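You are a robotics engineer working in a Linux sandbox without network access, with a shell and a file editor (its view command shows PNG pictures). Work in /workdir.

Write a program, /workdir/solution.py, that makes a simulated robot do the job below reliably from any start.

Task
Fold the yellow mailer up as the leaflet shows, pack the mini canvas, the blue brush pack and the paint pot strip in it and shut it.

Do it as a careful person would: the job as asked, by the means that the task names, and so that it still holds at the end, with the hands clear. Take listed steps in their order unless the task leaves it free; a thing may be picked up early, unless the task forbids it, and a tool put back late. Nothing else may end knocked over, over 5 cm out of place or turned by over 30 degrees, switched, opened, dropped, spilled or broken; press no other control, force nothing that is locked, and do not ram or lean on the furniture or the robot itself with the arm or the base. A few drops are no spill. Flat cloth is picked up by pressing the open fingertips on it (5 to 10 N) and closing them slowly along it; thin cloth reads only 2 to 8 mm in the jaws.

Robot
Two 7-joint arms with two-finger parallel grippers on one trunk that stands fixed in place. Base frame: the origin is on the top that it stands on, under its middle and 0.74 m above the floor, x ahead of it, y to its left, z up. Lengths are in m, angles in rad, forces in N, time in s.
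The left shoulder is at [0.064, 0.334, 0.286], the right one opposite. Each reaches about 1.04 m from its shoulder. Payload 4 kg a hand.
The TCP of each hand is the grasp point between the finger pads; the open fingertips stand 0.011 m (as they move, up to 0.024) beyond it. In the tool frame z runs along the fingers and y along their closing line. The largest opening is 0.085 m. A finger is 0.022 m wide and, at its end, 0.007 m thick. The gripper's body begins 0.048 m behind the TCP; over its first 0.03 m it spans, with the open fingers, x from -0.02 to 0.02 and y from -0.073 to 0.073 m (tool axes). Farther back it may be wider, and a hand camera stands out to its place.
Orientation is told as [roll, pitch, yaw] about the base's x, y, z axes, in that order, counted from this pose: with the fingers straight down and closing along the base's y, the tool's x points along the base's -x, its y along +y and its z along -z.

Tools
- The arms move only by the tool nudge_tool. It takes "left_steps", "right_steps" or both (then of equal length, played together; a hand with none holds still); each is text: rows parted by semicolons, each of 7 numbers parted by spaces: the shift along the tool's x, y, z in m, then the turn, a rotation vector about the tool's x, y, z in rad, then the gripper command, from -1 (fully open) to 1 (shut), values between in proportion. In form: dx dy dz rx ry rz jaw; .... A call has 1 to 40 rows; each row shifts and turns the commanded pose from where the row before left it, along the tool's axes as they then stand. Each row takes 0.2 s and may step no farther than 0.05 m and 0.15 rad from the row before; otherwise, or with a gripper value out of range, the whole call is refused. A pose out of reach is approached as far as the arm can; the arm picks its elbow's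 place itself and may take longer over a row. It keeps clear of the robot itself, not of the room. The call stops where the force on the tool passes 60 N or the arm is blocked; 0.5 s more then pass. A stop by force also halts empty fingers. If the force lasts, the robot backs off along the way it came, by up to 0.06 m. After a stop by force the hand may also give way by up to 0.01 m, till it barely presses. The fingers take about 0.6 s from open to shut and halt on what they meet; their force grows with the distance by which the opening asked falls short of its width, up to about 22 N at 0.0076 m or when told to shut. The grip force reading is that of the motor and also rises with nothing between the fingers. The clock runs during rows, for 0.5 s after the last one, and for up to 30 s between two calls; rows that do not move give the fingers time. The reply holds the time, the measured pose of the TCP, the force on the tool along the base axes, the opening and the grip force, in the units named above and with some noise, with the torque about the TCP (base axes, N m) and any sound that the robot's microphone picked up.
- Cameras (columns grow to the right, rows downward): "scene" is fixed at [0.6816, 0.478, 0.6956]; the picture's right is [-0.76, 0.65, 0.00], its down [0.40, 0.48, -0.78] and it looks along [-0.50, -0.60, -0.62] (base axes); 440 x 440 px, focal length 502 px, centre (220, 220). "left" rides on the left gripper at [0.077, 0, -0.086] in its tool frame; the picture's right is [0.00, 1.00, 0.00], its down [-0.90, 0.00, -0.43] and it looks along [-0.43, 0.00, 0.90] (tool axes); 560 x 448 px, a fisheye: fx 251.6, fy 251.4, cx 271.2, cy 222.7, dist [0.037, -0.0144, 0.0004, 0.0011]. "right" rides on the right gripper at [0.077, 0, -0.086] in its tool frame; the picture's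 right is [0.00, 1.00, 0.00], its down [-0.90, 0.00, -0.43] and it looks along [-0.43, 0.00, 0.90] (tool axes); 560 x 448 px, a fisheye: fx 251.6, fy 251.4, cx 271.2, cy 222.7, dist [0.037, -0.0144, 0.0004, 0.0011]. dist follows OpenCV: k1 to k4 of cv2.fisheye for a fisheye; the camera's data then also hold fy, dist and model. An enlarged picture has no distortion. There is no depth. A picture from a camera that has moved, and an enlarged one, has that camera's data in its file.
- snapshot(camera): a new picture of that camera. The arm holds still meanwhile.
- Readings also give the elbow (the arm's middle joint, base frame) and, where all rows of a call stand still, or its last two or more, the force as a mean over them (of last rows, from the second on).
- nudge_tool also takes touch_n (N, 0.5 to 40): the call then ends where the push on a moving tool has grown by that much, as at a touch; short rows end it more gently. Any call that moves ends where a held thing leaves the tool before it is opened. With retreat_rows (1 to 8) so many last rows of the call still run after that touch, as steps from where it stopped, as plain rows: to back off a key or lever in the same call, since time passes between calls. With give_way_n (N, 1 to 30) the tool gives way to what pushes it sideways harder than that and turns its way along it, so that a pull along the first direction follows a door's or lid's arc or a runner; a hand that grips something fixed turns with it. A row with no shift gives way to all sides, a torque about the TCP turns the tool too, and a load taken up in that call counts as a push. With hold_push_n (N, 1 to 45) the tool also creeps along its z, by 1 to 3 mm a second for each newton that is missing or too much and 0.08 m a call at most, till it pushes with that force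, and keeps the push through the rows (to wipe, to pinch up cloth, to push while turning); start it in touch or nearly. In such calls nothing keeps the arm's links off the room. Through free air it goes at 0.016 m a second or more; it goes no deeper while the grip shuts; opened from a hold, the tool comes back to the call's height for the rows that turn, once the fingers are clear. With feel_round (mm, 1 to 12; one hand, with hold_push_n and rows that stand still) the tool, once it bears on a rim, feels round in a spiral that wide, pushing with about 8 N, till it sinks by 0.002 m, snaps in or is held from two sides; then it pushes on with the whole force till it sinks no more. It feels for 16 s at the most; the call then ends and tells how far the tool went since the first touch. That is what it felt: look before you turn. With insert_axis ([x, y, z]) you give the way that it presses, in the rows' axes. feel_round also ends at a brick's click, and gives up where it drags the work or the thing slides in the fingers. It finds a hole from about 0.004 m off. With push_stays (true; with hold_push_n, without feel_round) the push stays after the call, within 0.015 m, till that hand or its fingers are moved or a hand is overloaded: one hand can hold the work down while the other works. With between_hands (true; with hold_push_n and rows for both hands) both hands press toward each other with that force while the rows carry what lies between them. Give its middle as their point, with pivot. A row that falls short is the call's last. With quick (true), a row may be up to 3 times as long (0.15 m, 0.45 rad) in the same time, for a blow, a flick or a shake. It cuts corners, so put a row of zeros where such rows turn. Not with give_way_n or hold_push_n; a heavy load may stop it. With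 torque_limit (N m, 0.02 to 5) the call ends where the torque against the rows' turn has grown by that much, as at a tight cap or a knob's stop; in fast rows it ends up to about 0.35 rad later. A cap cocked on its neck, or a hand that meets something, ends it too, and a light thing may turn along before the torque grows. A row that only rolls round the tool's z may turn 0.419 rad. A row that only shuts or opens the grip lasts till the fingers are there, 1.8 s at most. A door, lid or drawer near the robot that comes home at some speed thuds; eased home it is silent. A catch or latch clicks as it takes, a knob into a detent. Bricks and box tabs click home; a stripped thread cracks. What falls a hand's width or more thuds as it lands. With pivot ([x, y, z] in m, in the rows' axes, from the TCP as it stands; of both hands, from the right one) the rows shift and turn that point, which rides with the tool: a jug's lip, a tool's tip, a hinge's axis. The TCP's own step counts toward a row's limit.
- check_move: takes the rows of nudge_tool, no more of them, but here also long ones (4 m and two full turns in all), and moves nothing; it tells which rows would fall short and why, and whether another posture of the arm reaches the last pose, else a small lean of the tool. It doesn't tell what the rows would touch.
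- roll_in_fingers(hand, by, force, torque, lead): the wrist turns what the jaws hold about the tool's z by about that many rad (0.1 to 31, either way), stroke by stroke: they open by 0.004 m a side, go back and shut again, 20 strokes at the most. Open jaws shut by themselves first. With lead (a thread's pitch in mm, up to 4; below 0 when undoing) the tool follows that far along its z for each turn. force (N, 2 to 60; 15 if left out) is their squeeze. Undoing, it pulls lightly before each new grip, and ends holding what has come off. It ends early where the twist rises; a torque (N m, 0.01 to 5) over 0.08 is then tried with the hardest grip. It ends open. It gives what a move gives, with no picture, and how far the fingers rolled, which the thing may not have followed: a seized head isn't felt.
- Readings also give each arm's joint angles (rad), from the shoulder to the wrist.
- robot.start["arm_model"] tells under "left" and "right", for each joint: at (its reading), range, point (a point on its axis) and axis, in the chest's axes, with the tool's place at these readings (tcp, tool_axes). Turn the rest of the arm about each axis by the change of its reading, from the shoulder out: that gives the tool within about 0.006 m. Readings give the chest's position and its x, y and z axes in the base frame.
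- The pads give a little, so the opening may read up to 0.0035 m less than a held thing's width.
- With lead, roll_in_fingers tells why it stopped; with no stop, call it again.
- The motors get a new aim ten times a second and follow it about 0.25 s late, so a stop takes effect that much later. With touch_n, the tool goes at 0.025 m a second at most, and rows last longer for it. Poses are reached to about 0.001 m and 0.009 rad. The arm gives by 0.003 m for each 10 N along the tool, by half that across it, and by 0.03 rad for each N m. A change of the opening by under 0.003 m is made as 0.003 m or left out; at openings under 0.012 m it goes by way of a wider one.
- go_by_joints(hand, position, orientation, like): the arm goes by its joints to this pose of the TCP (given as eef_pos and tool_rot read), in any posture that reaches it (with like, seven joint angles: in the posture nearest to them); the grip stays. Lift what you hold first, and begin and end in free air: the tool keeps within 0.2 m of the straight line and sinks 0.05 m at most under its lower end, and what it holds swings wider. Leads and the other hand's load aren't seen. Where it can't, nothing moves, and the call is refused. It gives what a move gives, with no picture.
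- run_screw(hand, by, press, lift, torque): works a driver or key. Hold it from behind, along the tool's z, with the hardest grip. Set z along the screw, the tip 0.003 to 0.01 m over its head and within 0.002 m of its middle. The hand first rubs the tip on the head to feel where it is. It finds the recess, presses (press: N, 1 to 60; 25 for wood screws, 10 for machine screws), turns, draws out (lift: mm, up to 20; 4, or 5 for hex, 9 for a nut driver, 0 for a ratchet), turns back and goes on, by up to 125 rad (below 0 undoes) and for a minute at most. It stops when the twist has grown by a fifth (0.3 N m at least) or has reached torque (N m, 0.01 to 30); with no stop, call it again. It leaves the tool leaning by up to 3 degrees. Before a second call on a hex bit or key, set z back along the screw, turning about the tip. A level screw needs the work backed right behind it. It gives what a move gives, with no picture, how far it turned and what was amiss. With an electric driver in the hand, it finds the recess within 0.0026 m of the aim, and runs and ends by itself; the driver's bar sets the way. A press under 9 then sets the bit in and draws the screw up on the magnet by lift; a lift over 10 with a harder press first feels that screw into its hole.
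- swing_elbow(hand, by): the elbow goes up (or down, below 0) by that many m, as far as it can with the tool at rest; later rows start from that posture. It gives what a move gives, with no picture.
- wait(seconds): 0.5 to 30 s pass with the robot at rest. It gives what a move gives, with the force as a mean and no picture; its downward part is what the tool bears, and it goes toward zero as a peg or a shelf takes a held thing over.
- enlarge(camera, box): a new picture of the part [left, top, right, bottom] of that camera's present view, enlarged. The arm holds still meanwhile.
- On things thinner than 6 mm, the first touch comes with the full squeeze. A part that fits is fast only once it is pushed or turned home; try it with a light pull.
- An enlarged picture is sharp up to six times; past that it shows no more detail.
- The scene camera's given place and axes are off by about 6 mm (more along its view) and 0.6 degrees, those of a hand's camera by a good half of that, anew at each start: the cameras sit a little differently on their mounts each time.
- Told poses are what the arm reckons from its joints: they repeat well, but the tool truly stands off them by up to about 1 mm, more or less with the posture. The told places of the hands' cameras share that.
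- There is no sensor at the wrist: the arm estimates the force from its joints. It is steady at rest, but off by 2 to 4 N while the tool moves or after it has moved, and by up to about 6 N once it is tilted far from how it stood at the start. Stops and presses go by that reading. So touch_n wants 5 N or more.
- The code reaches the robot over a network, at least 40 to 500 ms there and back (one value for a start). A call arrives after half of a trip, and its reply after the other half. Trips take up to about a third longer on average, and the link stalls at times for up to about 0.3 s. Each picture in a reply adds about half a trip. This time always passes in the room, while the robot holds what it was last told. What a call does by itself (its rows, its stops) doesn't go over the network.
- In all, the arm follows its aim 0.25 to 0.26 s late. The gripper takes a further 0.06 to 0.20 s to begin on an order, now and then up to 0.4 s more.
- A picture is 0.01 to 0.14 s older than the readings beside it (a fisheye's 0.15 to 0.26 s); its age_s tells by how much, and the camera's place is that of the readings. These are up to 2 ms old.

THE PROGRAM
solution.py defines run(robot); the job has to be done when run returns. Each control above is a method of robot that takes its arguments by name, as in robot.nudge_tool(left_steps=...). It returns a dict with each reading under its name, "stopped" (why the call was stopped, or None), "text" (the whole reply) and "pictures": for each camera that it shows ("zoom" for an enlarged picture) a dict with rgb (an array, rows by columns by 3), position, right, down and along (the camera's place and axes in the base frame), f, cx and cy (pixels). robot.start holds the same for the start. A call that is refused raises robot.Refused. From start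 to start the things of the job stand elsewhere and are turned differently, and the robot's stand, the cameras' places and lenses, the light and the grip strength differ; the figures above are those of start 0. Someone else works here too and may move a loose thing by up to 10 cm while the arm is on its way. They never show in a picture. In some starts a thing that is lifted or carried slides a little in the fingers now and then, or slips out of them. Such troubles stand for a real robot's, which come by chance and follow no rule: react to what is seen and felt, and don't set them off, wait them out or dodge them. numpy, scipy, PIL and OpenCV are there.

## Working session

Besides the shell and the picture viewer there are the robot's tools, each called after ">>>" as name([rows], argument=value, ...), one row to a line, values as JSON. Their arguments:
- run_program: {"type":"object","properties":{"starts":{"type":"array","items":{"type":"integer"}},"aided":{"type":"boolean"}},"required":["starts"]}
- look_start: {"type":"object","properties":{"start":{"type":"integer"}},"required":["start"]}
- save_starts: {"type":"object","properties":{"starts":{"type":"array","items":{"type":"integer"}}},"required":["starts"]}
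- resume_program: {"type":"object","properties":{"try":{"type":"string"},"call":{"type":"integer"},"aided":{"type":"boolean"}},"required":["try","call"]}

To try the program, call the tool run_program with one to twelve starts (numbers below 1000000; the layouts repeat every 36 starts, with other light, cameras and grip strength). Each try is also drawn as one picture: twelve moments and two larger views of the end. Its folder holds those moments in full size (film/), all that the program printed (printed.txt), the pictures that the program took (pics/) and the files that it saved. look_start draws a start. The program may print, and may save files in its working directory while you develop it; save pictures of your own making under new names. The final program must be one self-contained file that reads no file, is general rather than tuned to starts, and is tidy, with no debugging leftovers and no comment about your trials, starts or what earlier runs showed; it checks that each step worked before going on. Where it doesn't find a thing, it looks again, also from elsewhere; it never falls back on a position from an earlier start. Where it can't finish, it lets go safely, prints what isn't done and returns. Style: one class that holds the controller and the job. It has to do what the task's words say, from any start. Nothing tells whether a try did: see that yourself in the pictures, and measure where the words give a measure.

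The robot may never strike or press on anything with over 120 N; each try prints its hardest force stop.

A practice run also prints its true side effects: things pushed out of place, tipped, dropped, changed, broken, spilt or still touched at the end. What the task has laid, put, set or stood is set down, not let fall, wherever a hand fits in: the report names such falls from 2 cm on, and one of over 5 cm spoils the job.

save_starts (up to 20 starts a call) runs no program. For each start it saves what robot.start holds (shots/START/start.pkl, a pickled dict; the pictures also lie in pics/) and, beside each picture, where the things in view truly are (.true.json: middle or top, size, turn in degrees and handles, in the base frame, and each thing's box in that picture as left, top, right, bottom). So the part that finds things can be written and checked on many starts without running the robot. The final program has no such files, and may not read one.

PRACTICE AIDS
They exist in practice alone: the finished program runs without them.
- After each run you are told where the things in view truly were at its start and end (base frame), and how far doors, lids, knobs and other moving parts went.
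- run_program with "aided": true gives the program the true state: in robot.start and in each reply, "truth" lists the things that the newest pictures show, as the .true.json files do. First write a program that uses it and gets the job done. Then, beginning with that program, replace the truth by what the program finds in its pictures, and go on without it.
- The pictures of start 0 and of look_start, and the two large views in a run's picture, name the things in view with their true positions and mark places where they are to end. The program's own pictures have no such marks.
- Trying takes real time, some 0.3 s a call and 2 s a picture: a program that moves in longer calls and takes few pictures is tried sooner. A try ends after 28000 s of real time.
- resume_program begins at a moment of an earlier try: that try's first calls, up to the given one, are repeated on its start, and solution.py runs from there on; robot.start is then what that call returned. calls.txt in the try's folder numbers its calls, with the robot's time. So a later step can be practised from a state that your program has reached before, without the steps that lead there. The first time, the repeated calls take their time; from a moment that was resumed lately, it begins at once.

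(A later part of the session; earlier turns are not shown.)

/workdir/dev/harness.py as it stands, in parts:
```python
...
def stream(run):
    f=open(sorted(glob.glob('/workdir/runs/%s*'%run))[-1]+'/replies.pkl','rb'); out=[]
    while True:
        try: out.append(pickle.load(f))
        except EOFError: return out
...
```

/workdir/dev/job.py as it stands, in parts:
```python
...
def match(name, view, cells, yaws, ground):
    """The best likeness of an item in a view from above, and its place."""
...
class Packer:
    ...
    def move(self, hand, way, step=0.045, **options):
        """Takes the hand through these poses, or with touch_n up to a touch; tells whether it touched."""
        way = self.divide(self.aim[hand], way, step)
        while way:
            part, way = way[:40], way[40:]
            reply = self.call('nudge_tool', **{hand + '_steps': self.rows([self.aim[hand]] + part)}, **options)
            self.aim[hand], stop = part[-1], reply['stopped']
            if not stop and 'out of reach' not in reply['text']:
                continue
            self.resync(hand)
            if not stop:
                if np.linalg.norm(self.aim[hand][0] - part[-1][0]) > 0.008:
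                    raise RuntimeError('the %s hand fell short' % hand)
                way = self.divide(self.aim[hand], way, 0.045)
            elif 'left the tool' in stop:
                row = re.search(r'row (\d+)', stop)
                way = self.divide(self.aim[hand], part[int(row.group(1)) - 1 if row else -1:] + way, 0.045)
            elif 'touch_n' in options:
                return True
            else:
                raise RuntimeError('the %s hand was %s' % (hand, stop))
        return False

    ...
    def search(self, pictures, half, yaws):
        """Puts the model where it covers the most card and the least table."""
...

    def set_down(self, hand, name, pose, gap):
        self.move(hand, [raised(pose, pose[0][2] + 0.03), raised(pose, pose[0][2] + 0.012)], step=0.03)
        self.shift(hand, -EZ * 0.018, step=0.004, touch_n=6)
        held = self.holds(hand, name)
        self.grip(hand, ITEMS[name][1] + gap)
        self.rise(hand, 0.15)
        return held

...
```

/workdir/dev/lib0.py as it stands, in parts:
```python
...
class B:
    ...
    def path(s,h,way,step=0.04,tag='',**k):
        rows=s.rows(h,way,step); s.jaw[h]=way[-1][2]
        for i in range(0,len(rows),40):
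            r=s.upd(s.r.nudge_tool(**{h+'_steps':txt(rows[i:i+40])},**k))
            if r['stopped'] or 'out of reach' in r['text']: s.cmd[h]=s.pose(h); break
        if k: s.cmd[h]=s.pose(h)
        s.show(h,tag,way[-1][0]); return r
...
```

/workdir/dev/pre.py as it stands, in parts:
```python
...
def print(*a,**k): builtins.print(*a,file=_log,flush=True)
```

>>> run_program(starts=[7,14,12,1], aided=true)

```text
start 7: the program ran to its end; ended at 485 s after 257 calls; force stops 0; side effects: kit box right back ear is still touched; kit box left side is still touched; kit box left roll is still touched; kit box left inner is still touched; picture: runs/041_start7/film.png
truly, at the start (base frame, m): yellow mailer middle [0.265, -0.14, 0.002], turned 92.0 degrees; mini canvas middle [0.324, 0.194, 0.008], turned -138.0 degrees; yellow mailer inside top [0.261, -0.141, 0.003], turned 92.0 degrees; blue brush pack middle [0.186, -0.63, 0.008], turned 108.0 degrees; paint pot strip middle [0.041, 0.128, 0.009], turned -30.0 degrees; yellow mailer left inner wall middle [0.272, -0.362, 0.002], turned to 0.0 degrees (shut 90.0, open 0.0); yellow mailer left wall top middle [0.271, -0.322, 0.002], turned to 0.0 degrees (shut 90.0, open 0.0); yellow mailer left front ear middle [0.369, -0.266, 0.002], turned to -0.0 degrees (shut 90.0, open 0.0); yellow mailer left outer wall middle [0.269, -0.281, 0.002], turned to -0.0 degrees (shut 90.0, open 0.0); yellow mailer right front ear middle [0.362, -0.009, 0.002], turned to -0.0 degrees (shut 90.0, open 0.0); yellow mailer front wall middle [0.367, -0.137, 0.002], turned to 0.0 degrees (shut 90.0, open 0.0); yellow mailer left back ear middle [0.169, -0.272, 0.002], turned to 0.0 degrees (shut 90.0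, open 0.0); yellow mailer right outer wall middle [0.261, 0.001, 0.002], turned to -0.0 degrees (shut 90.0, open 0.0); yellow mailer right wall top middle [0.26, 0.041, 0.002], turned to 0.0 degrees (shut 90.0, open 0.0)
truly, at the end (base frame, m): yellow mailer middle [0.393, -0.16, 0.002], turned 86.0 degrees; yellow mailer inside top [0.389, -0.16, 0.003], turned 86.0 degrees; blue brush pack middle [0.186, -0.63, 0.008], turned 108.0 degrees; paint pot strip middle [0.041, 0.128, 0.009], turned -30.0 degrees; yellow mailer left inner wall middle [0.387, -0.253, 0.042], turned to 102.7 degrees (shut 90.0, open 0.0); yellow mailer left outer wall middle [0.386, -0.263, 0.039], turned to 89.6 degrees (shut 90.0, open 0.0); yellow mailer left back ear middle [0.348, -0.257, 0.04], turned to 89.5 degrees (shut 90.0, open 0.0); yellow mailer right back ear middle [0.361, -0.056, 0.04], turned to 86.4 degrees (shut 90.0, open 0.0); yellow mailer left front ear middle [0.424, -0.262, 0.04], turned to 89.5 degrees (shut 90.0, open 0.0); yellow mailer left wall top middle [0.386, -0.26, 0.078], turned to 71.7 degrees (shut 90.0, open 0.0); yellow mailer right outer wall middle [0.402, -0.027, 0.025], turned to 38.4 degrees (shut 90.0, open 0.0); yellow mailer right front ear middle [0.437, -0.063, 0.04], turned to 90.1 degrees (shut 90.0, open 0.0); yellow mailer right wall top middle [0.404, 0.004, 0.05], turned to 0.7 degrees (shut 90.0, open 0.0); yellow mailer right inner wall middle [0.406, 0.03, 0.081], turned to 11.6 degrees (shut 90.0, open 0.0); yellow mailer right lid wing middle [0.324, -0.035, 0.139], turned to 0.2 degrees (shut 90.0, open 0.0); yellow mailer back wall middle [0.325, -0.155, 0.039], turned to 84.3 degrees (shut 90.0, open 0.0)
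truly, parts that move: yellow mailer left inner wall turns from 90 (shut) to 0 (open) degrees: 0 at the start, 0 to 102.7 on the way, 102.7 at the end; yellow mailer left wall top turns from 90 (shut) to 0 (open) degrees: 0 at the start, 0 to 97.2 on the way, 71.7 at the end; yellow mailer left front ear turns from 90 (shut) to 0 (open) degrees: -0 at the start, -27.1 to 157 on the way, 89.5 at the end; yellow mailer left outer wall turns from 90 (shut) to 0 (open) degrees: -0 at the start, -0 to 90.3 on the way, 89.6 at the end; yellow mailer right front ear turns from 90 (shut) to 0 (open) degrees: -0 at the start, -27.1 to 156.3 on the way, 90.1 at the end; yellow mailer front wall turns from 90 (shut) to 0 (open) degrees: 0 at the start, 0 to 146.3 on the way, 84.1 at the end; yellow mailer left back ear turns from 90 (shut) to 0 (open) degrees: 0 at the start, 0 to 163.6 on the way, 89.5 at the end; yellow mailer right outer wall turns from 90 (shut) to 0 (open) degrees: -0 at the start, -0 to 80.9 on the way, 38.4 at the end

start 14: the program ran to its end; ended at 1009 s after 488 calls; force stops 0; side effects: kit box flap is still touched; picture: runs/041_start14/film.png
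truly, at the start (base frame, m): yellow mailer middle [0.24, -0.033, 0.002], turned -65.0 degrees; mini canvas middle [0.186, -0.299, 0.008], turned 80.0 degrees; yellow mailer inside top [0.243, -0.031, 0.003], turned -65.0 degrees; blue brush pack middle [0.17, 0.425, 0.008], turned 23.0 degrees; paint pot strip middle [0.027, -0.161, 0.009], turned 86.0 degrees; yellow mailer left lid wing middle [0.371, 0.162, 0.002], turned to 0.0 degrees (shut 90.0, open 0.0); yellow mailer tuck flap middle [0.509, 0.095, 0.002], turned to -0.0 degrees (shut 90.0, open 0.0); yellow mailer lid middle [0.422, 0.053, 0.002], turned to -0.0 degrees (shut 90.0, open 0.0); yellow mailer left back ear middle [0.275, 0.127, 0.002], turned to 0.0 degrees (shut 90.0, open 0.0); yellow mailer back wall middle [0.332, 0.011, 0.002], turned to -0.0 degrees (shut 90.0, open 0.0); yellow mailer right back ear middle [0.385, -0.106, 0.002], turned to 0.0 degrees (shut 90.0, open 0.0); yellow mailer right inner wall middle [0.335, -0.234, 0.002], turned to 0.0 degrees (shut 90.0, open 0.0); yellow mailer right wall top middle [0.317, -0.197, 0.002], turned to 0.0 degrees (shut 90.0, open 0.0); yellow mailer right outer wall middle [0.3, -0.16, 0.002], turned to -0.0 degrees (shut 90.0, open 0.0); yellow mailer right lid wing middle [0.473, -0.055, 0.002], turned to 0.0 degrees (shut 90.0, open 0.0); yellow mailer right front ear middle [0.204, -0.192, 0.002], turned to -0.0 degrees (shut 90.0, open 0.0)
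truly, at the end (base frame, m): yellow mailer middle [0.293, -0.24, 0.002], turned 91.0 degrees; mini canvas middle [0.292, -0.239, 0.011], turned -179.0 degrees; yellow mailer inside top [0.289, -0.24, 0.003], turned 91.0 degrees; blue brush pack middle [0.296, -0.24, 0.027], turned -89.0 degrees; paint pot strip middle [0.295, -0.239, 0.044], turned 91.0 degrees; yellow mailer tuck flap middle [0.226, -0.241, 0.235], turned to 0.1 degrees (shut 90.0, open 0.0); yellow mailer lid middle [0.228, -0.241, 0.139], turned to -1.0 degrees (shut 90.0, open 0.0); yellow mailer left lid wing middle [0.257, -0.337, 0.14], turned to 80.1 degrees (shut 90.0, open 0.0); yellow mailer right lid wing middle [0.226, -0.121, 0.139], turned to -0.1 degrees (shut 90.0, open 0.0); yellow mailer left wall top middle [0.294, -0.34, 0.077], turned to 90.1 degrees (shut 90.0, open 0.0); yellow mailer back wall middle [0.229, -0.241, 0.039], turned to 89.9 degrees (shut 90.0, open 0.0); yellow mailer right wall top middle [0.292, -0.14, 0.077], turned to 90.9 degrees (shut 90.0, open 0.0); yellow mailer left back ear middle [0.259, -0.341, 0.038], turned to 89.6 degrees (shut 90.0, open 0.0); yellow mailer left inner wall middle [0.294, -0.336, 0.04], turned to 89.4 degrees (shut 90.0, open 0.0); yellow mailer left outer wall middle [0.294, -0.344, 0.039], turned to 89.6 degrees (shut 90.0, open 0.0); yellow mailer front wall middle [0.357, -0.239, 0.039], turned to 89.5 degrees (shut 90.0, open 0.0)
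truly, parts that move: yellow mailer left lid wing turns from 90 (shut) to 0 (open) degrees: 0 at the start, 0 to 170.6 on the way, 80.1 at the end; yellow mailer tuck flap turns from 90 (shut) to 0 (open) degrees: -0 at the start, -1.6 to 1.4 on the way, 0.1 at the end; yellow mailer lid turns from 90 (shut) to 0 (open) degrees: -0 at the start, -1.9 to 0.8 on the way, -1 at the end; yellow mailer left back ear turns from 90 (shut) to 0 (open) degrees: 0 at the start, 0 to 165.9 on the way, 89.6 at the end; yellow mailer back wall turns from 90 (shut) to 0 (open) degrees: -0 at the start, -0 to 90 on the way, 89.9 at the end; yellow mailer right back ear turns from 90 (shut) to 0 (open) degrees: 0 at the start, 0 to 164.1 on the way, 89.6 at the end; yellow mailer right inner wall turns from 90 (shut) to 0 (open) degrees: 0 at the start, 0 to 109.4 on the way, 88.4 at the end; yellow mailer right wall top turns from 90 (shut) to 0 (open) degrees: 0 at the start, 0 to 99.2 on the way, 90.9 at the end

start 12: the program ran to its end; ended at 688 s after 390 calls; force stops 0; side effects: kit box flap is still touched; picture: runs/041_start12/film.png
truly, at the start (base frame, m): yellow mailer middle [0.16, -0.142, 0.002], turned 64.0 degrees; mini canvas middle [0.262, 0.252, 0.008], turned 4.0 degrees; yellow mailer inside top [0.157, -0.14, 0.003], turned 64.0 degrees; blue brush pack middle [0.138, -0.543, 0.008], turned -34.0 degrees; paint pot strip middle [0.171, 0.253, 0.009], turned -93.0 degrees; yellow mailer right front ear middle [0.307, -0.07, 0.002], turned to -0.0 degrees (shut 90.0, open 0.0); yellow mailer right inner wall middle [0.258, 0.058, 0.002], turned to 0.0 degrees (shut 90.0, open 0.0); yellow mailer right wall top middle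 [0.24, 0.022, 0.002], turned to 0.0 degrees (shut 90.0, open 0.0)
truly, at the end (base frame, m): yellow mailer middle [0.287, -0.24, 0.002], turned 90.0 degrees; mini canvas middle [0.288, -0.238, 0.011], turned 0.0 degrees; yellow mailer inside top [0.283, -0.24, 0.003], turned 90.0 degrees; blue brush pack middle [0.29, -0.238, 0.027], turned 90.0 degrees; paint pot strip middle [0.289, -0.237, 0.044], turned -90.0 degrees; yellow mailer tuck flap middle [0.221, -0.24, 0.235], turned to 0.1 degrees (shut 90.0, open 0.0); yellow mailer left lid wing middle [0.223, -0.36, 0.139], turned to 0.2 degrees (shut 90.0, open 0.0); yellow mailer lid middle [0.222, -0.24, 0.139], turned to -0.3 degrees (shut 90.0, open 0.0); yellow mailer right lid wing middle [0.221, -0.12, 0.139], turned to 0.2 degrees (shut 90.0, open 0.0); yellow mailer left wall top middle [0.288, -0.34, 0.077], turned to 80.1 degrees (shut 90.0, open 0.0); yellow mailer right wall top middle [0.287, -0.139, 0.076], turned to 91.1 degrees (shut 90.0, open 0.0); yellow mailer left outer wall middle [0.288, -0.343, 0.039], turned to 89.7 degrees (shut 90.0, open 0.0); yellow mailer left inner wall middle [0.288, -0.336, 0.041], turned to 99.2 degrees (shut 90.0, open 0.0); yellow mailer back wall middle [0.223, -0.24, 0.039], turned to 89.6 degrees (shut 90.0, open 0.0); yellow mailer right inner wall middle [0.287, -0.143, 0.039], turned to 88.4 degrees (shut 90.0, open 0.0); yellow mailer right outer wall middle [0.286, -0.136, 0.039], turned to 89.6 degrees (shut 90.0, open 0.0)
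truly, parts that move: yellow mailer right front ear turns from 90 (shut) to 0 (open) degrees: -0 at the start, -27.9 to 156.2 on the way, 89.6 at the end; yellow mailer right inner wall turns from 90 (shut) to 0 (open) degrees: 0 at the start, 0 to 109.6 on the way, 88.4 at the end; yellow mailer right wall top turns from 90 (shut) to 0 (open) degrees: 0 at the start, 0 to 99.1 on the way, 91.1 at the end; yellow mailer left front ear turns from 90 (shut) to 0 (open) degrees: -0 at the start, -27.9 to 155.7 on the way, 89.6 at the end; yellow mailer right outer wall turns from 90 (shut) to 0 (open) degrees: -0 at the start, -0 to 90.3 on the way, 89.6 at the end; yellow mailer right back ear turns from 90 (shut) to 0 (open) degrees: 0 at the start, 0 to 163.4 on the way, 89.6 at the end; yellow mailer front wall turns from 90 (shut) to 0 (open) degrees: 0 at the start, 0 to 147 on the way, 89.3 at the end; yellow mailer back wall turns from 90 (shut) to 0 (open) degrees: -0 at the start, -0 to 89.6 on the way, 89.6 at the end

start 1: the program ran to its end; ended at 40 s after 16 calls; force stops 0; side effects: none; picture: runs/041_start1/film.png
truly, at the start (base frame, m): yellow mailer middle [0.242, -0.121, 0.002], turned 80.0 degrees; mini canvas middle [0.17, 0.305, 0.008], turned -151.0 degrees; yellow mailer inside top [0.238, -0.121, 0.003], turned 80.0 degrees; blue brush pack middle [0.229, -0.551, 0.008], turned 88.0 degrees; paint pot strip middle [0.098, 0.169, 0.009], turned 122.0 degrees; yellow mailer right front ear middle [0.362, -0.011, 0.002], turned to -0.0 degrees (shut 90.0, open 0.0); yellow mailer right wall top middle [0.272, 0.058, 0.002], turned to 0.0 degrees (shut 90.0, open 0.0); yellow mailer right outer wall middle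 [0.265, 0.018, 0.002], turned to -0.0 degrees (shut 90.0, open 0.0); yellow mailer right inner wall middle [0.279, 0.098, 0.002], turned to 0.0 degrees (shut 90.0, open 0.0); yellow mailer front wall middle [0.342, -0.138, 0.002], turned to 0.0 degrees (shut 90.0, open 0.0); yellow mailer left front ear middle [0.319, -0.265, 0.002], turned to -0.0 degrees (shut 90.0, open 0.0); yellow mailer left inner wall middle [0.205, -0.34, 0.002], turned to 0.0 degrees (shut 90.0, open 0.0); yellow mailer left wall top middle [0.211, -0.301, 0.002], turned to 0.0 degrees (shut 90.0, open 0.0); yellow mailer left outer wall middle [0.218, -0.26, 0.002], turned to -0.0 degrees (shut 90.0, open 0.0); yellow mailer right back ear middle [0.164, 0.023, 0.002], turned to 0.0 degrees (shut 90.0, open 0.0); yellow mailer back wall middle [0.141, -0.104, 0.002], turned to -0.0 degrees (shut 90.0, open 0.0)
truly, at the end (base frame, m): yellow mailer middle [0.242, -0.121, 0.002], turned 80.0 degrees; mini canvas middle [0.17, 0.305, 0.008], turned -151.0 degrees; yellow mailer inside top [0.238, -0.121, 0.003], turned 80.0 degrees; blue brush pack middle [0.229, -0.551, 0.008], turned 88.0 degrees; paint pot strip middle [0.098, 0.169, 0.009], turned 122.0 degrees; yellow mailer right front ear middle [0.362, -0.011, 0.002], turned to -0.0 degrees (shut 90.0, open 0.0); yellow mailer right outer wall middle [0.265, 0.018, 0.002], turned to -0.0 degrees (shut 90.0, open 0.0); yellow mailer right wall top middle [0.272, 0.058, 0.002], turned to 0.0 degrees (shut 90.0, open 0.0); yellow mailer front wall middle [0.342, -0.138, 0.002], turned to 0.0 degrees (shut 90.0, open 0.0); yellow mailer right inner wall middle [0.279, 0.098, 0.002], turned to 0.0 degrees (shut 90.0, open 0.0); yellow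 mailer right back ear middle [0.164, 0.023, 0.002], turned to 0.0 degrees (shut 90.0, open 0.0); yellow mailer back wall middle [0.141, -0.104, 0.002], turned to -0.0 degrees (shut 90.0, open 0.0); yellow mailer left front ear middle [0.319, -0.265, 0.002], turned to -0.0 degrees (shut 90.0, open 0.0); yellow mailer left outer wall middle [0.218, -0.26, 0.002], turned to -0.0 degrees (shut 90.0, open 0.0); yellow mailer right lid wing middle [0.063, 0.031, 0.002], turned to 0.0 degrees (shut 90.0, open 0.0); yellow mailer lid middle [0.043, -0.088, 0.002], turned to -0.0 degrees (shut 90.0, open 0.0)
truly, parts that move: yellow mailer right front ear turns from 90 (shut) to 0 (open) degrees: -0 at the start, -0 to -0 on the way, -0 at the end; yellow mailer right wall top turns from 90 (shut) to 0 (open) degrees: 0 at the start, 0 to 0 on the way, 0 at the end; yellow mailer right outer wall turns from 90 (shut) to 0 (open) degrees: -0 at the start, -0 to -0 on the way, -0 at the end; yellow mailer right inner wall turns from 90 (shut) to 0 (open) degrees: 0 at the start, 0 to 0 on the way, 0 at the end; yellow mailer front wall turns from 90 (shut) to 0 (open) degrees: 0 at the start, 0 to 0 on the way, 0 at the end; yellow mailer left front ear turns from 90 (shut) to 0 (open) degrees: -0 at the start, -0 to -0 on the way, -0 at the end; yellow mailer left inner wall turns from 90 (shut) to 0 (open) degrees: 0 at the start, 0 to 0 on the way, 0 at the end; yellow mailer left wall top turns from 90 (shut) to 0 (open) degrees: 0 at the start, 0 to 0 on the way, 0 at the end
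```

```bash
cd /workdir; cat > dev/s.sh <<'E'
#!/bin/bash
# s.sh run-prefix : summary (only notable lines)
for d in /workdir/runs/$1*; do echo "== $d"; python3 - $d/log.txt ${2:-40} <<'P'
import sys,re
out=[];last=''
for l in open(sys.argv[1]):
    l=l.rstrip()
    m=re.match(r'(\d+) (\d+) ',l)
    if m: last=m.group(1)
    if l.startswith('FIT'):
        v=re.search(r'\[(.*?)\]',l); e=[abs(float(x)) for x in v.group(1).split()]
        big=[x for x in re.findall(r'(\w+) (-?\d+)/(-?\d+)',l) if abs(int(x[1])-int(x[2]))>9]
        if (max(e[:2])>2.8 or e[2]>1.2 or big) and max(e)<80: out.append(last+' '+l)
    elif l.startswith('MEAS'):
        m=re.search(r' (-?\d+) true (\S+)',l)
        if m.group(2)!='None' and (abs(float(m.group(1))-float(m.group(2)))>6 or float(m.group(1))<25): out.append(last+' '+l)
    elif l.startswith('FIND'):
        m=re.search(r'(0\.\d\d) \[.*?\] \[(.*?)\]',l)
        if m and float(m.group(1))>0.64 and (float(m.group(1))<0.72 or max(abs(float(x)) for x in m.group(2).split())>4): out.append(last+' '+l)
    elif re.match(r'CHOSE|PRINT|DONE|real|\w*Error|harness\.|robot\.|\w*Refused',l): out.append(last+' '+re.sub(r'3\.14\d+|array|np.float64','',l))
    elif 'STOP' in l and 'set_down' not in l and not ('rise' in l and 'left the tool' in l) or 'out of reach' in l or 'thud' in l: out.append(l)
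print('\n'.join(x[:170] for x in out[-int(sys.argv[2]):]))
P
done
E
dev/s.sh 041
```

```text
== /workdir/runs/041_start1
16 40 hover<views R tip[83 -22 310] e[33 -62 1] F[-1 0 1] w85.0 ['right hand out of reach, approached as far as the arm can: row 13 (row 13: joint 1 at its end (1 is at t
16 RuntimeError: the right hand fell short
16 real 32
== /workdir/runs/041_start12
224 FIT measure<measure<raise_back_wall 126 [ 1.3  1.9 -0.5] rbe 86/89 rwt 5/1 riw 6/14 lwt 7/2 liw 6/16
234 FIT approach<roll_side<lock_side 190 [ 3.4  0.4 -0.8] riw 2/14 low 37/41 lwt 8/2 liw 6/16
252 FIT approach<roll_side<lock_side 167 [ 1.1  1.  -0.6] rwt 4/1 riw 6/14 lwt 92/80 liw 88/100
255 468 roll_side<lock_side L tip[94 -1 36] e[-10 -1 9] F[5 0 2] w19.6 STOP stopped in row 6 (left hand): the held thing left the tool; the commanded pose is now the meas
267 492 hover<withdraw R tip[-295 -57 308] e[0 0 -1] F[1 1 4] w85.0 ['heard: thud, thud'] box(347, -203, 101, 0)
271 FIT approach<slide 251 [ 0.9 -0.  -0.1] lwt 92/81 liw 88/99
279 FIT slide 390 [ 0.2  0.2 -0. ] lwt 92/80 liw 88/99
283 CHOSE right [0.264 0.253 0.023] ((0, 0, 0),) n 27 top 0.32
292 FIT pack 314 [ 1.9  1.  -0.2] lwt 92/80 liw 88/99
299 PRINT mini canvas 0.94981414 [-0.0015 -0.0015 -0.023 ]
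303 CHOSE right [ 0.145 -0.546  0.028] ((0, -15, 0),) n 10 top 0.32
310 CHOSE right [ 0.14  -0.611  0.028] (([ 0.14  , -0.605 ,  4.7124]),) n 8 top 0.07
318 CHOSE right [ 0.14  -0.605  0.026] ((0, 0, 0),) n 14 top 0.32
327 FIT pack 312 [ 1.9  1.  -0.2] lwt 92/80 liw 88/99
335 PRINT blue brush pack 0.87911445 [ 0.     -0.0015  0.0027]
339 CHOSE right [0.173 0.241 0.027] ((, 0, 0),) n 29 top 0.32
348 FIT pack 308 [ 2.2  1.3 -0.4] lwt 92/80 liw 88/99
355 FIND paint pot strip 0.68 [ 293. -239.  268.] [ 2.  0. -0.]
355 PRINT paint pot strip 0.6817141 [0.0015 0.     6.2644]
362 FIT approach<hold_tuck<shut 467 [1.1 0.1 0.3] lwt 92/80 liw 88/99
368 FIT approach<fold_wing<shut 376 [ 2.  -0.2  0.5] lwt 92/80 liw 88/99
369 672 approach<fold_wing R tip[-135 138 198] e[0 1 53] F[2 0 2] w85.0 ["right hand out of reach, approached as far as the arm can: row 4 (row 4: the arm would meet the 
369 PRINT the right hand fell short
372 FIT measure<measure<shut 344 [2.  0.2 0.3] lwt 92/80 liw 88/99 llw 97/0
372 FIT measure<measure<shut 378 [2.  0.1 0.3] lwt 92/80 liw 88/99
372 MEASURE ('wing', -1) 0 true 0.2 [2862, 0, 586, 1651, 2352, 2296, 2220, 2214, 2343, 2545, 2754, 2909, 2958, 2902]
377 FIT approach<fold_wing<shut 378 [2.1 0.1 0.4] lwt 92/80 liw 88/99
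378 680 approach<fold_wing R tip[-134 137 199] e[1 0 54] F[1 2 2] w85.0 ["right hand out of reach, approached as far as the arm can: row 4 (row 4: the arm would meet the 
378 PRINT the right hand fell short
381 FIT measure<measure<shut 342 [2.1 0.4 0.1] lwt 92/80 liw 88/99 llw 97/0
381 FIT measure<measure<shut 378 [2.2 0.2 0.2] lwt 92/80 liw 88/99
381 MEASURE ('wing', -1) 0 true 0.2 [2846, 0, 493, 1521, 2276, 2302, 2174, 2118, 2245, 2497, 2710, 2873, 2935, 2782]
386 FIT approach<fold_wing<shut 384 [ 2.2 -0.7  0.3] lwt 92/80 liw 88/99
387 687 approach<fold_wing R tip[-135 137 199] e[0 0 54] F[2 1 2] w85.0 ["right hand out of reach, approached as far as the arm can: row 4 (row 4: the arm would meet the 
387 PRINT the right hand fell short
390 FIT measure<measure<shut 347 [ 2.3 -0.5  0.3] lwt 92/80 liw 88/99 llw 97/0
390 FIT measure<measure<shut 385 [ 2.3 -0.6  0.3] lwt 92/80 liw 88/99
390 MEASURE ('wing', -1) 0 true 0.2 [2897, 0, 486, 1526, 2307, 2340, 2269, 2219, 2331, 2541, 2743, 2941, 3027, 2878]
390 RuntimeError: the fold ('wing', -1) does not stay
390 real 1049
== /workdir/runs/041_start14
39 CHOSE left [ 0.032 -0.145  0.027] ((, 0, 0),) n 32 top 0.32
46 CHOSE left [0.12  0.6   0.027] (([0.12  , 0.615 , 4.7124]),) n 41 top 0.35
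134 FIT measure<measure<fold_tray 319 [ 0.6  0.4 -0.4] fw 88/6 rfe -9/0 lfe -11/0
134 MEASURE front 7 true 5.9 [15785, 470, 0, 1537, 4379, 7516, 10808, 14191, 15662, 15677, 15844, 16009, 16112, 16186]
258 FIT measure<measure<raise_back_wall 136 [ 0.4  0.9 -0.3] bw 70/60 rfe 85/89 rwt 4/1
312 CHOSE left [0.56  0.255 0.023] ((, 0, 0),) n 17 top 0.32
328 PRINT mini canvas 0.95670885 [-0.0015  0.      0.0286]
332 CHOSE left [0.177 0.43  0.028] ((0, -15, 20),) n 10 top 0.32
339 CHOSE left [0.244 0.251 0.028] (([0.24  , 0.255 , 5.4978]),) n 19 top 0.35
352 CHOSE left [0.244 0.251 0.028] ((0, -15, 0),) n 18 top 0.32
359 CHOSE left [0.244 0.251 0.028] (([0.24  , 0.255 , 5.4978]),) n 3 top 0.07
372 CHOSE left [0.244 0.251 0.028] ((0, -15, 0),) n 18 top 0.32
379 CHOSE left [0.244 0.251 0.028] (([0.24  , 0.255 , 5.4978]),) n 3 top 0.07
392 CHOSE left [0.244 0.251 0.028] ((0, -15, 0),) n 18 top 0.32
399 CHOSE left [0.244 0.251 0.028] (([0.24  , 0.255 , 5.4978]),) n 3 top 0.07
407 CHOSE right [0.24  0.255 0.026] ((, 0, 0),) n 28 top 0.32
423 PRINT blue brush pack 0.8216283 [ 0.     -0.0015  6.2791]
427 CHOSE left [0.12  0.6   0.027] ((, 0, 0),) n 14 top 0.32
444 FIND paint pot strip 0.67 [ 302. -241.   92.] [ 2. -2.  0.]
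444 PRINT paint pot strip 0.667151 [ 0.0015 -0.0015  6.2937]
466 FIT measure<measure<shut 311 [-0.7 -0.3  0.2] tf 3/-2 llw 97/80
466 MEASURE ('wing', -1) 97 true 80.1 [235, 1323, 648, 274, 418, 542, 542, 295, 142, 0, 99, 283, 345, 333]
474 FIT approach<hold_tuck<shut 407 [-0.9  0.5 -0.1] tf 3/-1 llw 97/80
477 999 approach<fold_wing L tip[154 94 295] e[17 -43 4] F[-2 1 0] w85.0 ['left hand out of reach, approached as far as the arm can: row 15 (row 15: the arm would meet th
477 PRINT the left hand fell short
480 FIT measure<measure<shut 355 [ 0.1  0.  -0.2] rlw 97/0 llw 96/80
480 FIT measure<measure<shut 385 [ 0.1  0.  -0.2] llw 96/80
480 MEASURE ('wing', 1) 0 true -0.1 [2792, 0, 520, 1189, 1753, 2164, 2315, 2164, 2258, 2444, 2670, 2840, 2884, 2728]
481 1003 approach<fold_wing L tip[154 94 295] e[17 -43 4] F[-2 1 0] w85.0 ['left hand out of reach, approached as far as the arm can: row 1 (row 1: the arm would meet the
481 PRINT the left hand fell short
484 FIT measure<measure<shut 351 [ 0.1  0.  -0.2] rlw 97/0 llw 96/80
484 FIT measure<measure<shut 382 [ 0.1  0.  -0.2] llw 96/80
484 MEASURE ('wing', 1) 0 true -0.1 [2795, 0, 522, 1193, 1759, 2180, 2335, 2170, 2260, 2448, 2672, 2842, 2886, 2730]
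485 1006 approach<fold_wing L tip[154 94 295] e[17 -43 4] F[-2 1 0] w85.0 ['left hand out of reach, approached as far as the arm can: row 1 (row 1: the arm would meet the
485 PRINT the left hand fell short
488 FIT measure<measure<shut 352 [ 0.1  0.  -0.2] rlw 97/0 llw 96/80
488 FIT measure<measure<shut 380 [ 0.1  0.  -0.2] llw 96/80
488 MEASURE ('wing', 1) 0 true -0.1 [2798, 0, 526, 1197, 1762, 2184, 2341, 2188, 2263, 2453, 2677, 2849, 2890, 2734]
488 RuntimeError: the fold ('wing', 1) does not stay
488 real 1502
== /workdir/runs/041_start7
20 FIND blue brush pack 0.67 [ 188. -631.  110.] [ 2. -1.  2.]
21 CHOSE right [0.322 0.192 0.023] ((, 0, 0),) n 26 top 0.32
28 CHOSE right [0.28  0.235 0.023] (([0.28 , 0.235, 3.927]),) n 4 top 0.07
43 FIND blue brush pack 0.67 [ 188. -631.  110.] [ 2. -1.  2.]
245 FIT approach<roll_side<lock_side 223 [ 3.4  3.2 -0.6] riw 3/12 lwt 8/2 liw 10/15
257 RuntimeError: the tabs of a side wall did not click home
257 real 727
```

```bash
cd /workdir; f(){ grep -v -e 'snapshot$' -e 'enlarge$' runs/$1/log.txt | awk -v a=$2 -v b=$3 '/^[0-9]/{n=$1} n>=a && n<=b' | cut -c1-${4:-170}; }; echo 'f(){ grep -v -e "snapshot$" -e "enlarge$" /workdir/runs/$1/log.txt | awk -v a=$2 -v b=$3 '"'"'/^[0-9]/{n=$1} n>=a && n<=b'"'"' | cut -c1-${4:-170}; }' > dev/f.sh; f 041_start1 10 16 400 | head -5; echo; f 041_start7 228 257 | head -32; echo; f 041_start12 218 272
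```

```text
10 27 hover<views L tip[20 -39 309] e[-1 1 0] F[0 -2 0] w85.0
12 32 hover<park L tip[100 520 310] e[0 0 1] F[0 -2 0] w85.0
14 36 hover<views R tip[110 -170 309] e[0 0 0] F[0 0 0] w85.0
16 40 hover<views R tip[83 -22 310] e[33 -62 1] F[-1 0 1] w85.0 ['right hand out of reach, approached as far as the arm can: row 13 (row 13: joint 1 at its end (1 is at the shoulder); short by 0.005 m and 0.035 rad)']
FAILED harness.py", line 112, in go

230 402 approach<raise_back_wall L tip[100 115 47] e[0 -1 -1] F[2 -1 3] w40.0
231 403 raise_back_wall<fold_tray L tip[100 115 47] e[1 -1 -1] F[2 -1 2] w2.9
232 411 raise_back_wall<fold_tray L tip[104 36 69] e[4 3 8] F[11 8 18] w3.5 bw=55 box(389, -150, 88, 0)
FIT measure<measure<raise_back_wall 166 [-1.6  1.7  0.5] rwt 6/1 riw 8/12 lwt 8/2 liw 9/15
MEASURE back 57 true 55.1 [0, 27902, 23295, 18055, 12905, 7723, 2690, 1155, 5784, 9615, 12921, 17943, 28869, 36058]
236 414 raise_back_wall<fold_tray L tip[101 14 50] e[1 2 5] F[5 7 12] w3.2 bw=87
FIT measure<measure<raise_back_wall 136 [-0.9  2.1  0.6] rbe 88/91 rwt 6/1 riw 7/12 lwt 8/2 liw 9/15
MEASURE back 88 true 87.0 [0, 20288, 20082, 17837, 15757, 13824, 11853, 9650, 7593, 3899, 697, 6702, 10984, 13507]
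240 416 rise<fold_tray R tip[-28 3 36] e[-4 3 -183] F[0 1 0] w54.4 STOP stopped in row 3 (right hand): the held thing left the tool; the commanded pose is now the measure
241 418 rise<fold_tray R tip[-24 0 219] e[1 0 0] F[-1 -1 -1] w54.4 rbe=88 row=38 bw=85 box(392, -155, 87, 1)
242 422 approach<roll_side R tip[-256 0 226] e[0 0 1] F[-3 -3 0] w54.4 box(391, -155, 87, 2)
244 422 approach<roll_side snapshot box(391, -156, 87, 2)
FIT approach<roll_side<lock_side 223 [ 3.4  3.2 -0.6] riw 3/12 lwt 8/2 liw 10/15
246 425 approach<roll_side R tip[-255 1 81] e[0 1 -1] F[-3 -2 1] w54.4
247 431 roll_side<lock_side R tip[-86 1 26] e[-3 1 3] F[-6 -1 15] w49.9 liw=64 low=90 lwt=97 box(392, -152, 87, 0)
248 433 roll_side<lock_side R tip[-101 3 29] e[4 3 -1] F[11 0 3] w49.3 liw=67 rbe=85 box(391, -166, 86, 0)
249 434 grip<roll_side R tip[-101 3 29] e[4 3 -1] F[11 0 3] w49.3
250 441 grip<roll_side R tip[-94 5 29] e[11 5 -1] F[3 -1 0] w49.3 lwt=95 box(389, -160, 86, 1)
251 442 lock_side<fold_tray R tip[-99 2 20] e[2 2 7] F[6 4 24] w52.8 liw=69 box(391, -162, 86, 0)
252 445 press<lock_side R tip[-98 2 21] e[2 2 7] F[6 3 19] w52.5
253 457 lock_side<fold_tray R tip[-98 2 21] e[2 2 9] F[8 1 19] w52.0 liw=74 lwt=91 box(392, -162, 86, 0)
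254 459 press<lock_side R tip[-98 2 18] e[2 2 6] F[7 3 24] w53.1 box(392, -161, 86, 0)
255 471 lock_side<fold_tray R tip[-99 1 11] e[1 1 6] F[4 3 25] w51.5 liw=102 lwt=72 box(393, -161, 86, 0)
256 473 press<lock_side R tip[-99 1 10] e[1 1 5] F[5 3 30] w51.5 box(393, -160, 86, 0)
257 485 lock_side<fold_tray R tip[-99 0 10] e[1 0 15] F[5 2 30] w51.5
FAILED Traceback (most recent call last):
  File "/workdir/dev/harness.py", line 112, in go
    try: (f or s.work)(); s.log('DONE')
         ~~~~~~~~~~~~~^^
  File "/workdir/dev/job.py", line 1052, in work
    self.fold_tray(route[-1])
    ~~~~~~~~~~~~~~^^^^^^^^^^^

219 372 approach<raise_back_wall L tip[100 115 47] e[1 -1 -1] F[0 1 0] w40.0
220 374 raise_back_wall<fold_tray L tip[100 115 46] e[0 -1 -1] F[1 1 -1] w2.8
221 381 raise_back_wall<fold_tray L tip[103 35 67] e[3 2 6] F[9 7 15] w3.6 bw=56 box(352, -147, 87, 0)
FIT measure<measure<raise_back_wall 126 [ 1.3  1.9 -0.5] rbe 86/89 rwt 5/1 riw 6/14 lwt 7/2 liw 6/16
MEASURE back 57 true 56.5 [0, 27670, 23210, 18466, 13573, 8700, 3983, 1184, 6748, 11299, 14823, 21002, 29628, 37428]
225 385 raise_back_wall<fold_tray L tip[99 14 49] e[-1 2 4] F[3 6 7] w2.8 bw=86 box(353, -147, 86, 0)
FIT measure<measure<raise_back_wall 117 [2.3 1.6 0.1] rbe 86/90 rwt 5/1 riw 6/14 lwt 11/2 liw 8/16
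MEASURE back 87 true 86.2 [0, 21508, 20917, 19595, 17572, 15054, 13379, 10968, 9129, 3900, 1870, 8019, 12238, 15576]
229 388 rise<fold_tray R tip[-32 1 38] e[-6 2 -182] F[-1 1 1] w54.0 STOP stopped in row 2 (right hand): the held thing left the tool; the commanded pose is now the measur
230 389 rise<fold_tray R tip[-26 -1 219] e[0 1 -1] F[0 0 1] w54.0 row=39 box(357, -151, 84, 4)
231 394 approach<roll_side R tip[-256 1 226] e[0 1 1] F[2 1 1] w54.0 box(355, -151, 84, 3)
FIT approach<roll_side<lock_side 190 [ 3.4  0.4 -0.8] riw 2/14 low 37/41 lwt 8/2 liw 6/16
235 397 approach<roll_side R tip[-254 0 81] e[1 0 0] F[3 1 2] w54.0
236 404 roll_side<lock_side R tip[-86 1 27] e[-2 1 4] F[-7 3 14] w51.2 liw=68 low=90 lwt=90 lbe=93 lfe=93 box(356, -147, 84, 0)
237 406 roll_side<lock_side R tip[-101 2 30] e[4 2 1] F[11 4 3] w48.4 liw=78 lwt=88 lbe=89 rbe=85 lfe=90 box(355, -160, 84, 1)
238 407 grip<roll_side R tip[-101 2 30] e[4 2 1] F[11 4 3] w48.4
239 414 grip<roll_side R tip[-95 4 30] e[10 4 0] F[4 2 1] w48.4 liw=80 lwt=86 box(354, -155, 83, 1)
240 415 lock_side<fold_tray R tip[-99 1 19] e[1 1 6] F[4 4 20] w48.4 liw=103 lwt=71 box(356, -156, 84, 1)
241 418 press<lock_side R tip[-99 1 18] e[1 1 5] F[4 3 19] w47.2 liw=110 lwt=69
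242 430 lock_side<fold_tray R tip[-98 0 14] e[2 0 5] F[3 3 17] w48.0 lwt=71 box(356, -154, 84, 1)
243 432 press<lock_side R tip[-98 0 12] e[2 0 3] F[4 4 23] w48.8 liw=107 lwt=73
244 444 lock_side<fold_tray R tip[-98 0 10] e[2 0 11] F[5 5 24] w49.6 ['heard: click, click'] liw=100 lwt=80 box(356, -154, 84, 0)
245 446 press<lock_side R tip[-98 0 10] e[2 0 10] F[5 6 30] w49.6
246 449 press<lock_side R tip[-97 0 10] e[2 0 15] F[5 6 30] w49.6 rbe=87 box(357, -154, 84, 0)
247 450 grip<fold_tray L tip[97 17 52] e[-3 -3 6] F[1 0 -1] w30.0
248 452 rise<fold_tray L tip[102 20 224] e[2 -1 7] F[0 0 -3] w30.0 bw=86 fw=88
249 455 approach<roll_side L tip[256 0 226] e[0 0 1] F[0 2 -1] w54.8 box(358, -154, 84, 0)
FIT approach<roll_side<lock_side 167 [ 1.1  1.  -0.6] rwt 4/1 riw 6/14 lwt 92/80 liw 88/100
253 458 approach<roll_side L tip[255 0 80] e[0 0 -1] F[0 3 1] w54.8
254 465 roll_side<lock_side L tip[84 0 25] e[0 0 3] F[3 -1 8] w49.2 riw=62 row=90 rwt=99 rbe=90 box(358, -155, 84, 0)
255 468 roll_side<lock_side L tip[94 -1 36] e[-10 -1 9] F[5 0 2] w19.6 STOP stopped in row 6 (left hand): the held thing left the tool; the commanded pose is now the meas
256 469 roll_side<lock_side L tip[95 -1 36] e[-10 -1 9] F[-6 2 13] w19.6 box(359, -154, 83, 0)
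257 470 grip<roll_side L tip[95 -1 36] e[-10 -1 9] F[-6 2 13] w19.6
258 472 grip<roll_side L tip[95 -1 37] e[-9 -1 10] F[1 1 0] w16.4 rwt=69 riw=109 box(359, -155, 83, 0)
259 474 lock_side<fold_tray L tip[100 0 9] e[-1 0 -1] F[1 -2 0] w16.4
260 476 press<lock_side L tip[98 -1 7] e[-2 -1 -3] F[4 0 18] w16.4
261 479 lock_side<fold_tray L tip[97 -1 5] e[-3 -1 8] F[3 2 17] w16.0 ['heard: click, click'] riw=91 rwt=89 bw=88
262 481 press<lock_side L tip[97 -2 5] e[-3 -2 7] F[4 2 25] w16.0 rwt=91
263 483 press<lock_side L tip[97 -2 5] e[-3 -2 12] F[5 1 29] w16.0 riw=88
264 486 rise<hover L tip[98 1 295] e[-2 1 -1] F[-1 -2 1] w16.0
265 487 hover<withdraw L tip[300 11 309] e[-1 0 1] F[1 -3 0] w84.8
266 489 rise<hover R tip[-96 3 302] e[-1 0 4] F[2 1 0] w48.4 box(357, -160, 84, 3)
267 492 hover<withdraw R tip[-295 -57 308] e[0 0 -1] F[1 1 4] w85.0 ['heard: thud, thud'] box(347, -203, 101, 0)
268 494 approach<slide R tip[-100 -4 177] e[0 1 0] F[0 -1 1] w40.8
FIT approach<slide 251 [ 0.9 -0.  -0.1] lwt 92/81 liw 88/99
272 498 approach<slide R tip[-100 -5 45] e[0 0 0] F[1 -2 4] w40.8
```

```bash
cd /workdir; ls runs/041_start7/film; python - <<'E'
import cv2
im=cv2.imread('/workdir/runs/041_start7/film.png'); print(im.shape)
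import glob
f=sorted(glob.glob('/workdir/runs/041_start7/film/*'))[-1]; a=cv2.imread(f); print(a.shape)
cv2.imwrite('/tmp/m.png',cv2.hconcat([cv2.resize(a[130:330,200:400],(560,560)),cv2.resize(im[600:,700:1220],(728,560))]))
E
```

```text
00_0s.png
01_30s.png
02_60s.png
03_82s.png
04_110s.png
05_144s.png
06_171s.png
07_218s.png
08_272s.png
09_339s.png
10_399s.png
11_485s.png
(1000, 1280, 3)
(400, 640, 3)
```

View /tmp/m.png

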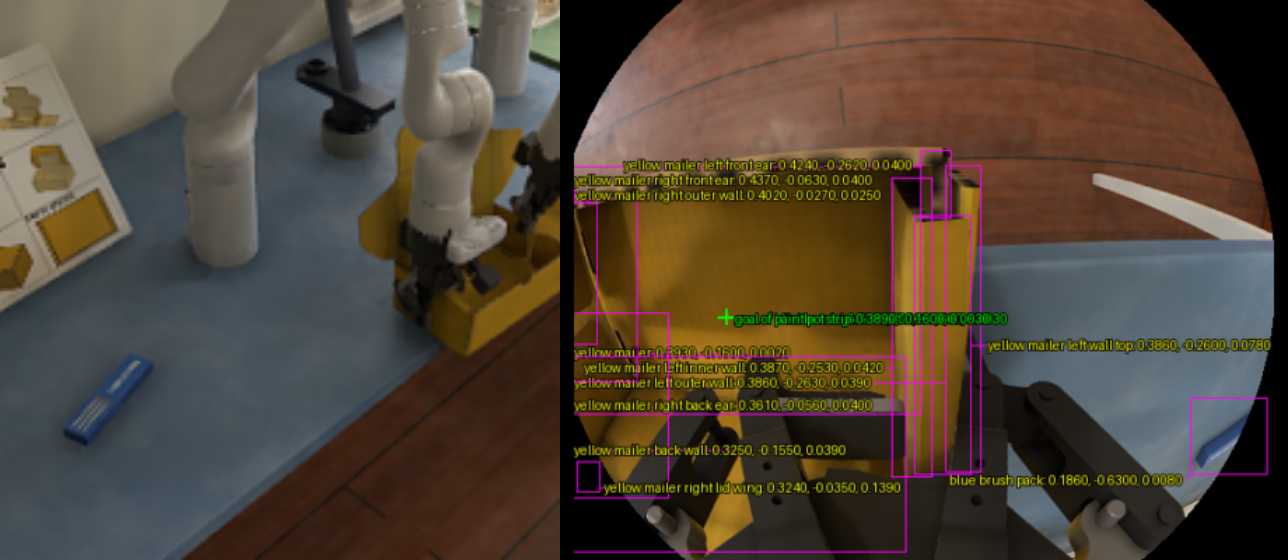

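```bash
cd /workdir; python - <<'E'
import sys; sys.path.insert(0,'/workdir/dev')
from harness import *
for run,calls in (('041_start12',(228,230,234)),('041_start7',(239,241,245))):
    r=stream(run)
    for i in calls:
        T={t['name'].replace('yellow mailer ',''):t for t in r[i][1]['truth']}
        m=T.get('yellow mailer'); print(run,i,m and (m['centre'],m['tilt'],m['foot_top_z']),{k:(v['pivot'][2],v['axis'][2]) for k,v in T.items() if k in('front wall','back wall','left outer wall','right outer wall','lid')})
E
. dev/f.sh; f 041_start14 446 478 330; f 041_start12 357 369 420
```

```text
041_start12 228 ([0.353, -0.147, 0.002], 0, [0.0, 0.003]) {'right outer wall': (0.002, 0.0), 'front wall': (0.001, 0.0), 'back wall': (0.002, 0.0), 'left outer wall': (0.002, 0.0), 'lid': (0.076, 0.0)}
041_start12 230 ([0.357, -0.151, 0.002], 4, [-0.005, 0.009]) {'right outer wall': (0.001, -0.06), 'lid': (0.081, -0.01), 'back wall': (0.006, -0.01), 'front wall': (-0.002, 0.01)}
041_start12 234 ([0.355, -0.151, 0.002], 3, [-0.004, 0.008]) {'right outer wall': (0.001, -0.05), 'back wall': (0.005, -0.01), 'front wall': (-0.001, 0.01), 'lid': (0.08, -0.01)}
041_start7 239 ([0.389, -0.15, 0.002], 0, [0.0, 0.003]) {'right outer wall': (0.002, 0.0), 'front wall': (0.002, 0.0), 'back wall': (0.002, 0.0), 'left outer wall': (0.002, 0.0)}
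041_start7 241 ([0.392, -0.155, 0.003], 1, [-0.001, 0.006]) {'right outer wall': (0.002, -0.02), 'back wall': (0.004, -0.01), 'lid': (0.079, -0.01), 'front wall': (0.001, 0.01)}
041_start7 245 ([0.391, -0.156, 0.003], 2, [-0.001, 0.006]) {'right outer wall': (0.002, -0.03), 'back wall': (0.004, -0.01), 'front wall': (0.001, 0.01), 'lid': (0.079, -0.01)}
446 929 hover<withdraw R tip[-302 -76 308] e[-1 0 0] F[0 2 -2] w85.0
447 931 rise<approach L tip[269 -10 309] e[-1 0 0] F[-3 -1 0] w85.0
448 938 approach<hold_tuck L tip[25 67 300] e[0 -1 -1] F[-1 1 -1] w60.3
FIT approach<hold_tuck<shut 437 [ 1.  -0.5  0.3] tf 4/0
452 942 approach<hold_tuck L tip[24 68 236] e[-1 0 0] F[-2 -1 0] w60.3
453 944 hold_tuck<shut L tip[25 68 236] e[0 0 0] F[-1 -1 -1] w3.0
454 950 approach<fold_wing R tip[-135 138 292] e[0 1 1] F[0 1 2] w85.0
FIT approach<fold_wing<shut 343 [0.6 0.6 0.3] tf 4/0
458 955 approach<fold_wing R tip[-135 137 145] e[0 0 0] F[-1 0 0] w85.0 brush[300 -239 27 -88 0]
459 958 fold_wing<shut R tip[-64 71 145] e[-1 1 0] F[-3 0 -2] w85.0 llw=132 l=-2 box(301, -238, 91, 0) canvas[300 -237 11 -178 0] brush[303 -238 27 -88 0]
460 961 fold_wing<shut R tip[-56 63 144] e[0 0 -1] F[0 3 -1] w9.6 llw=171 l=0 fw=90 box(296, -240, 91, 0) canvas[296 -239 11 -179 0] brush[299 -239 27 -89 0]
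461 965 fold_wing<shut wait
462 967 fold_wing<shut R tip[-136 49 144] e[-1 0 -1] F[-1 1 0] w85.0 tf=-2 llw=80 box(294, -239, 91, 0) canvas[293 -238 11 -179 0] pot[295 -238 44 91 0]
463 968 rise<shut R tip[-135 49 191] e[0 0 -1] F[-2 1 0] w85.0
464 968 measure<measure snapshot brush[296 -239 27 -88 0]
FIT measure<measure<shut 311 [-0.7 -0.3  0.2] tf 3/-2 llw 97/80
MEASURE ('wing', -1) 97 true 80.1 [235, 1323, 648, 274, 418, 542, 542, 295, 142, 0, 99, 283, 345, 333]
467 973 grip<shut L tip[26 64 241] e[0 0 0] F[-1 0 0] w59.9
468 974 rise<hover L tip[26 64 301] e[0 0 0] F[-2 0 -1] w59.9
469 979 hover<withdraw L tip[298 -92 309] e[0 0 1] F[-2 0 -1] w85.0
470 981 rise<approach R tip[-134 46 312] e[0 0 1] F[-2 2 0] w85.0
471 989 approach<hold_tuck R tip[-25 68 301] e[-1 -1 0] F[-2 1 0] w60.3
FIT approach<hold_tuck<shut 407 [-0.9  0.5 -0.1] tf 3/-1 llw 97/80
475 994 approach<hold_tuck R tip[-25 68 236] e[0 0 0] F[0 1 1] w60.3
476 995 hold_tuck<shut R tip[-25 68 237] e[0 0 1] F[0 2 -1] w3.0 tf=0 box(293, -240, 91, 0)
477 999 approach<fold_wing L tip[154 94 295] e[17 -43 4] F[-2 1 0] w85.0 ['left hand out of reach, approached as far as the arm can: row 15 (row 15: the arm would meet the other arm; short by 0.012 m and 0.087 rad)']
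PRINT the left hand fell short
FIT measure<measure<shut 355 [ 0.1  0.  -0.2] rlw 97/0 llw 96/80
FIT measure<measure<shut 385 [ 0.1  0.  -0.2] llw 96/80
MEASURE ('wing', 1) 0 true -0.1 [2792, 0, 520, 1189, 1753, 2164, 2315, 2164, 2258, 2444, 2670, 2840, 2884, 2728]
357 646 rise<hover R tip[270 -11 309] e[0 -1 0] F[1 2 1] w85.0
358 652 hover<withdraw R tip[-299 -92 311] e[0 0 2] F[1 0 3] w85.0
359 658 approach<hold_tuck L tip[25 68 301] e[0 0 0] F[0 -1 -1] w60.0
FIT approach<hold_tuck<shut 467 [1.1 0.1 0.3] lwt 92/80 liw 88/99
363 662 approach<hold_tuck L tip[25 68 236] e[0 0 0] F[0 1 -1] w60.0
364 663 hold_tuck<shut L tip[25 68 237] e[0 -1 1] F[0 0 -1] w2.8 l=0
365 669 approach<fold_wing R tip[-135 137 291] e[0 0 0] F[1 -1 3] w85.0 box(288, -240, 90, 0) pot[289 -237 44 -90 0]
FIT approach<fold_wing<shut 376 [ 2.  -0.2  0.5] lwt 92/80 liw 88/99
369 672 approach<fold_wing R tip[-135 138 198] e[0 1 53] F[2 0 2] w85.0 ["right hand out of reach, approached as far as the arm can: row 4 (row 4: the arm would meet the robot's body; short by 0.023 m and 0.0 rad)"]
PRINT the right hand fell short
FIT measure<measure<shut 344 [2.  0.2 0.3] lwt 92/80 liw 88/99 llw 97/0
FIT measure<measure<shut 378 [2.  0.1 0.3] lwt 92/80 liw 88/99
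MEASURE ('wing', -1) 0 true 0.2 [2862, 0, 586, 1651, 2352, 2296, 2220, 2214, 2343, 2545, 2754, 2909, 2958, 2902]
```

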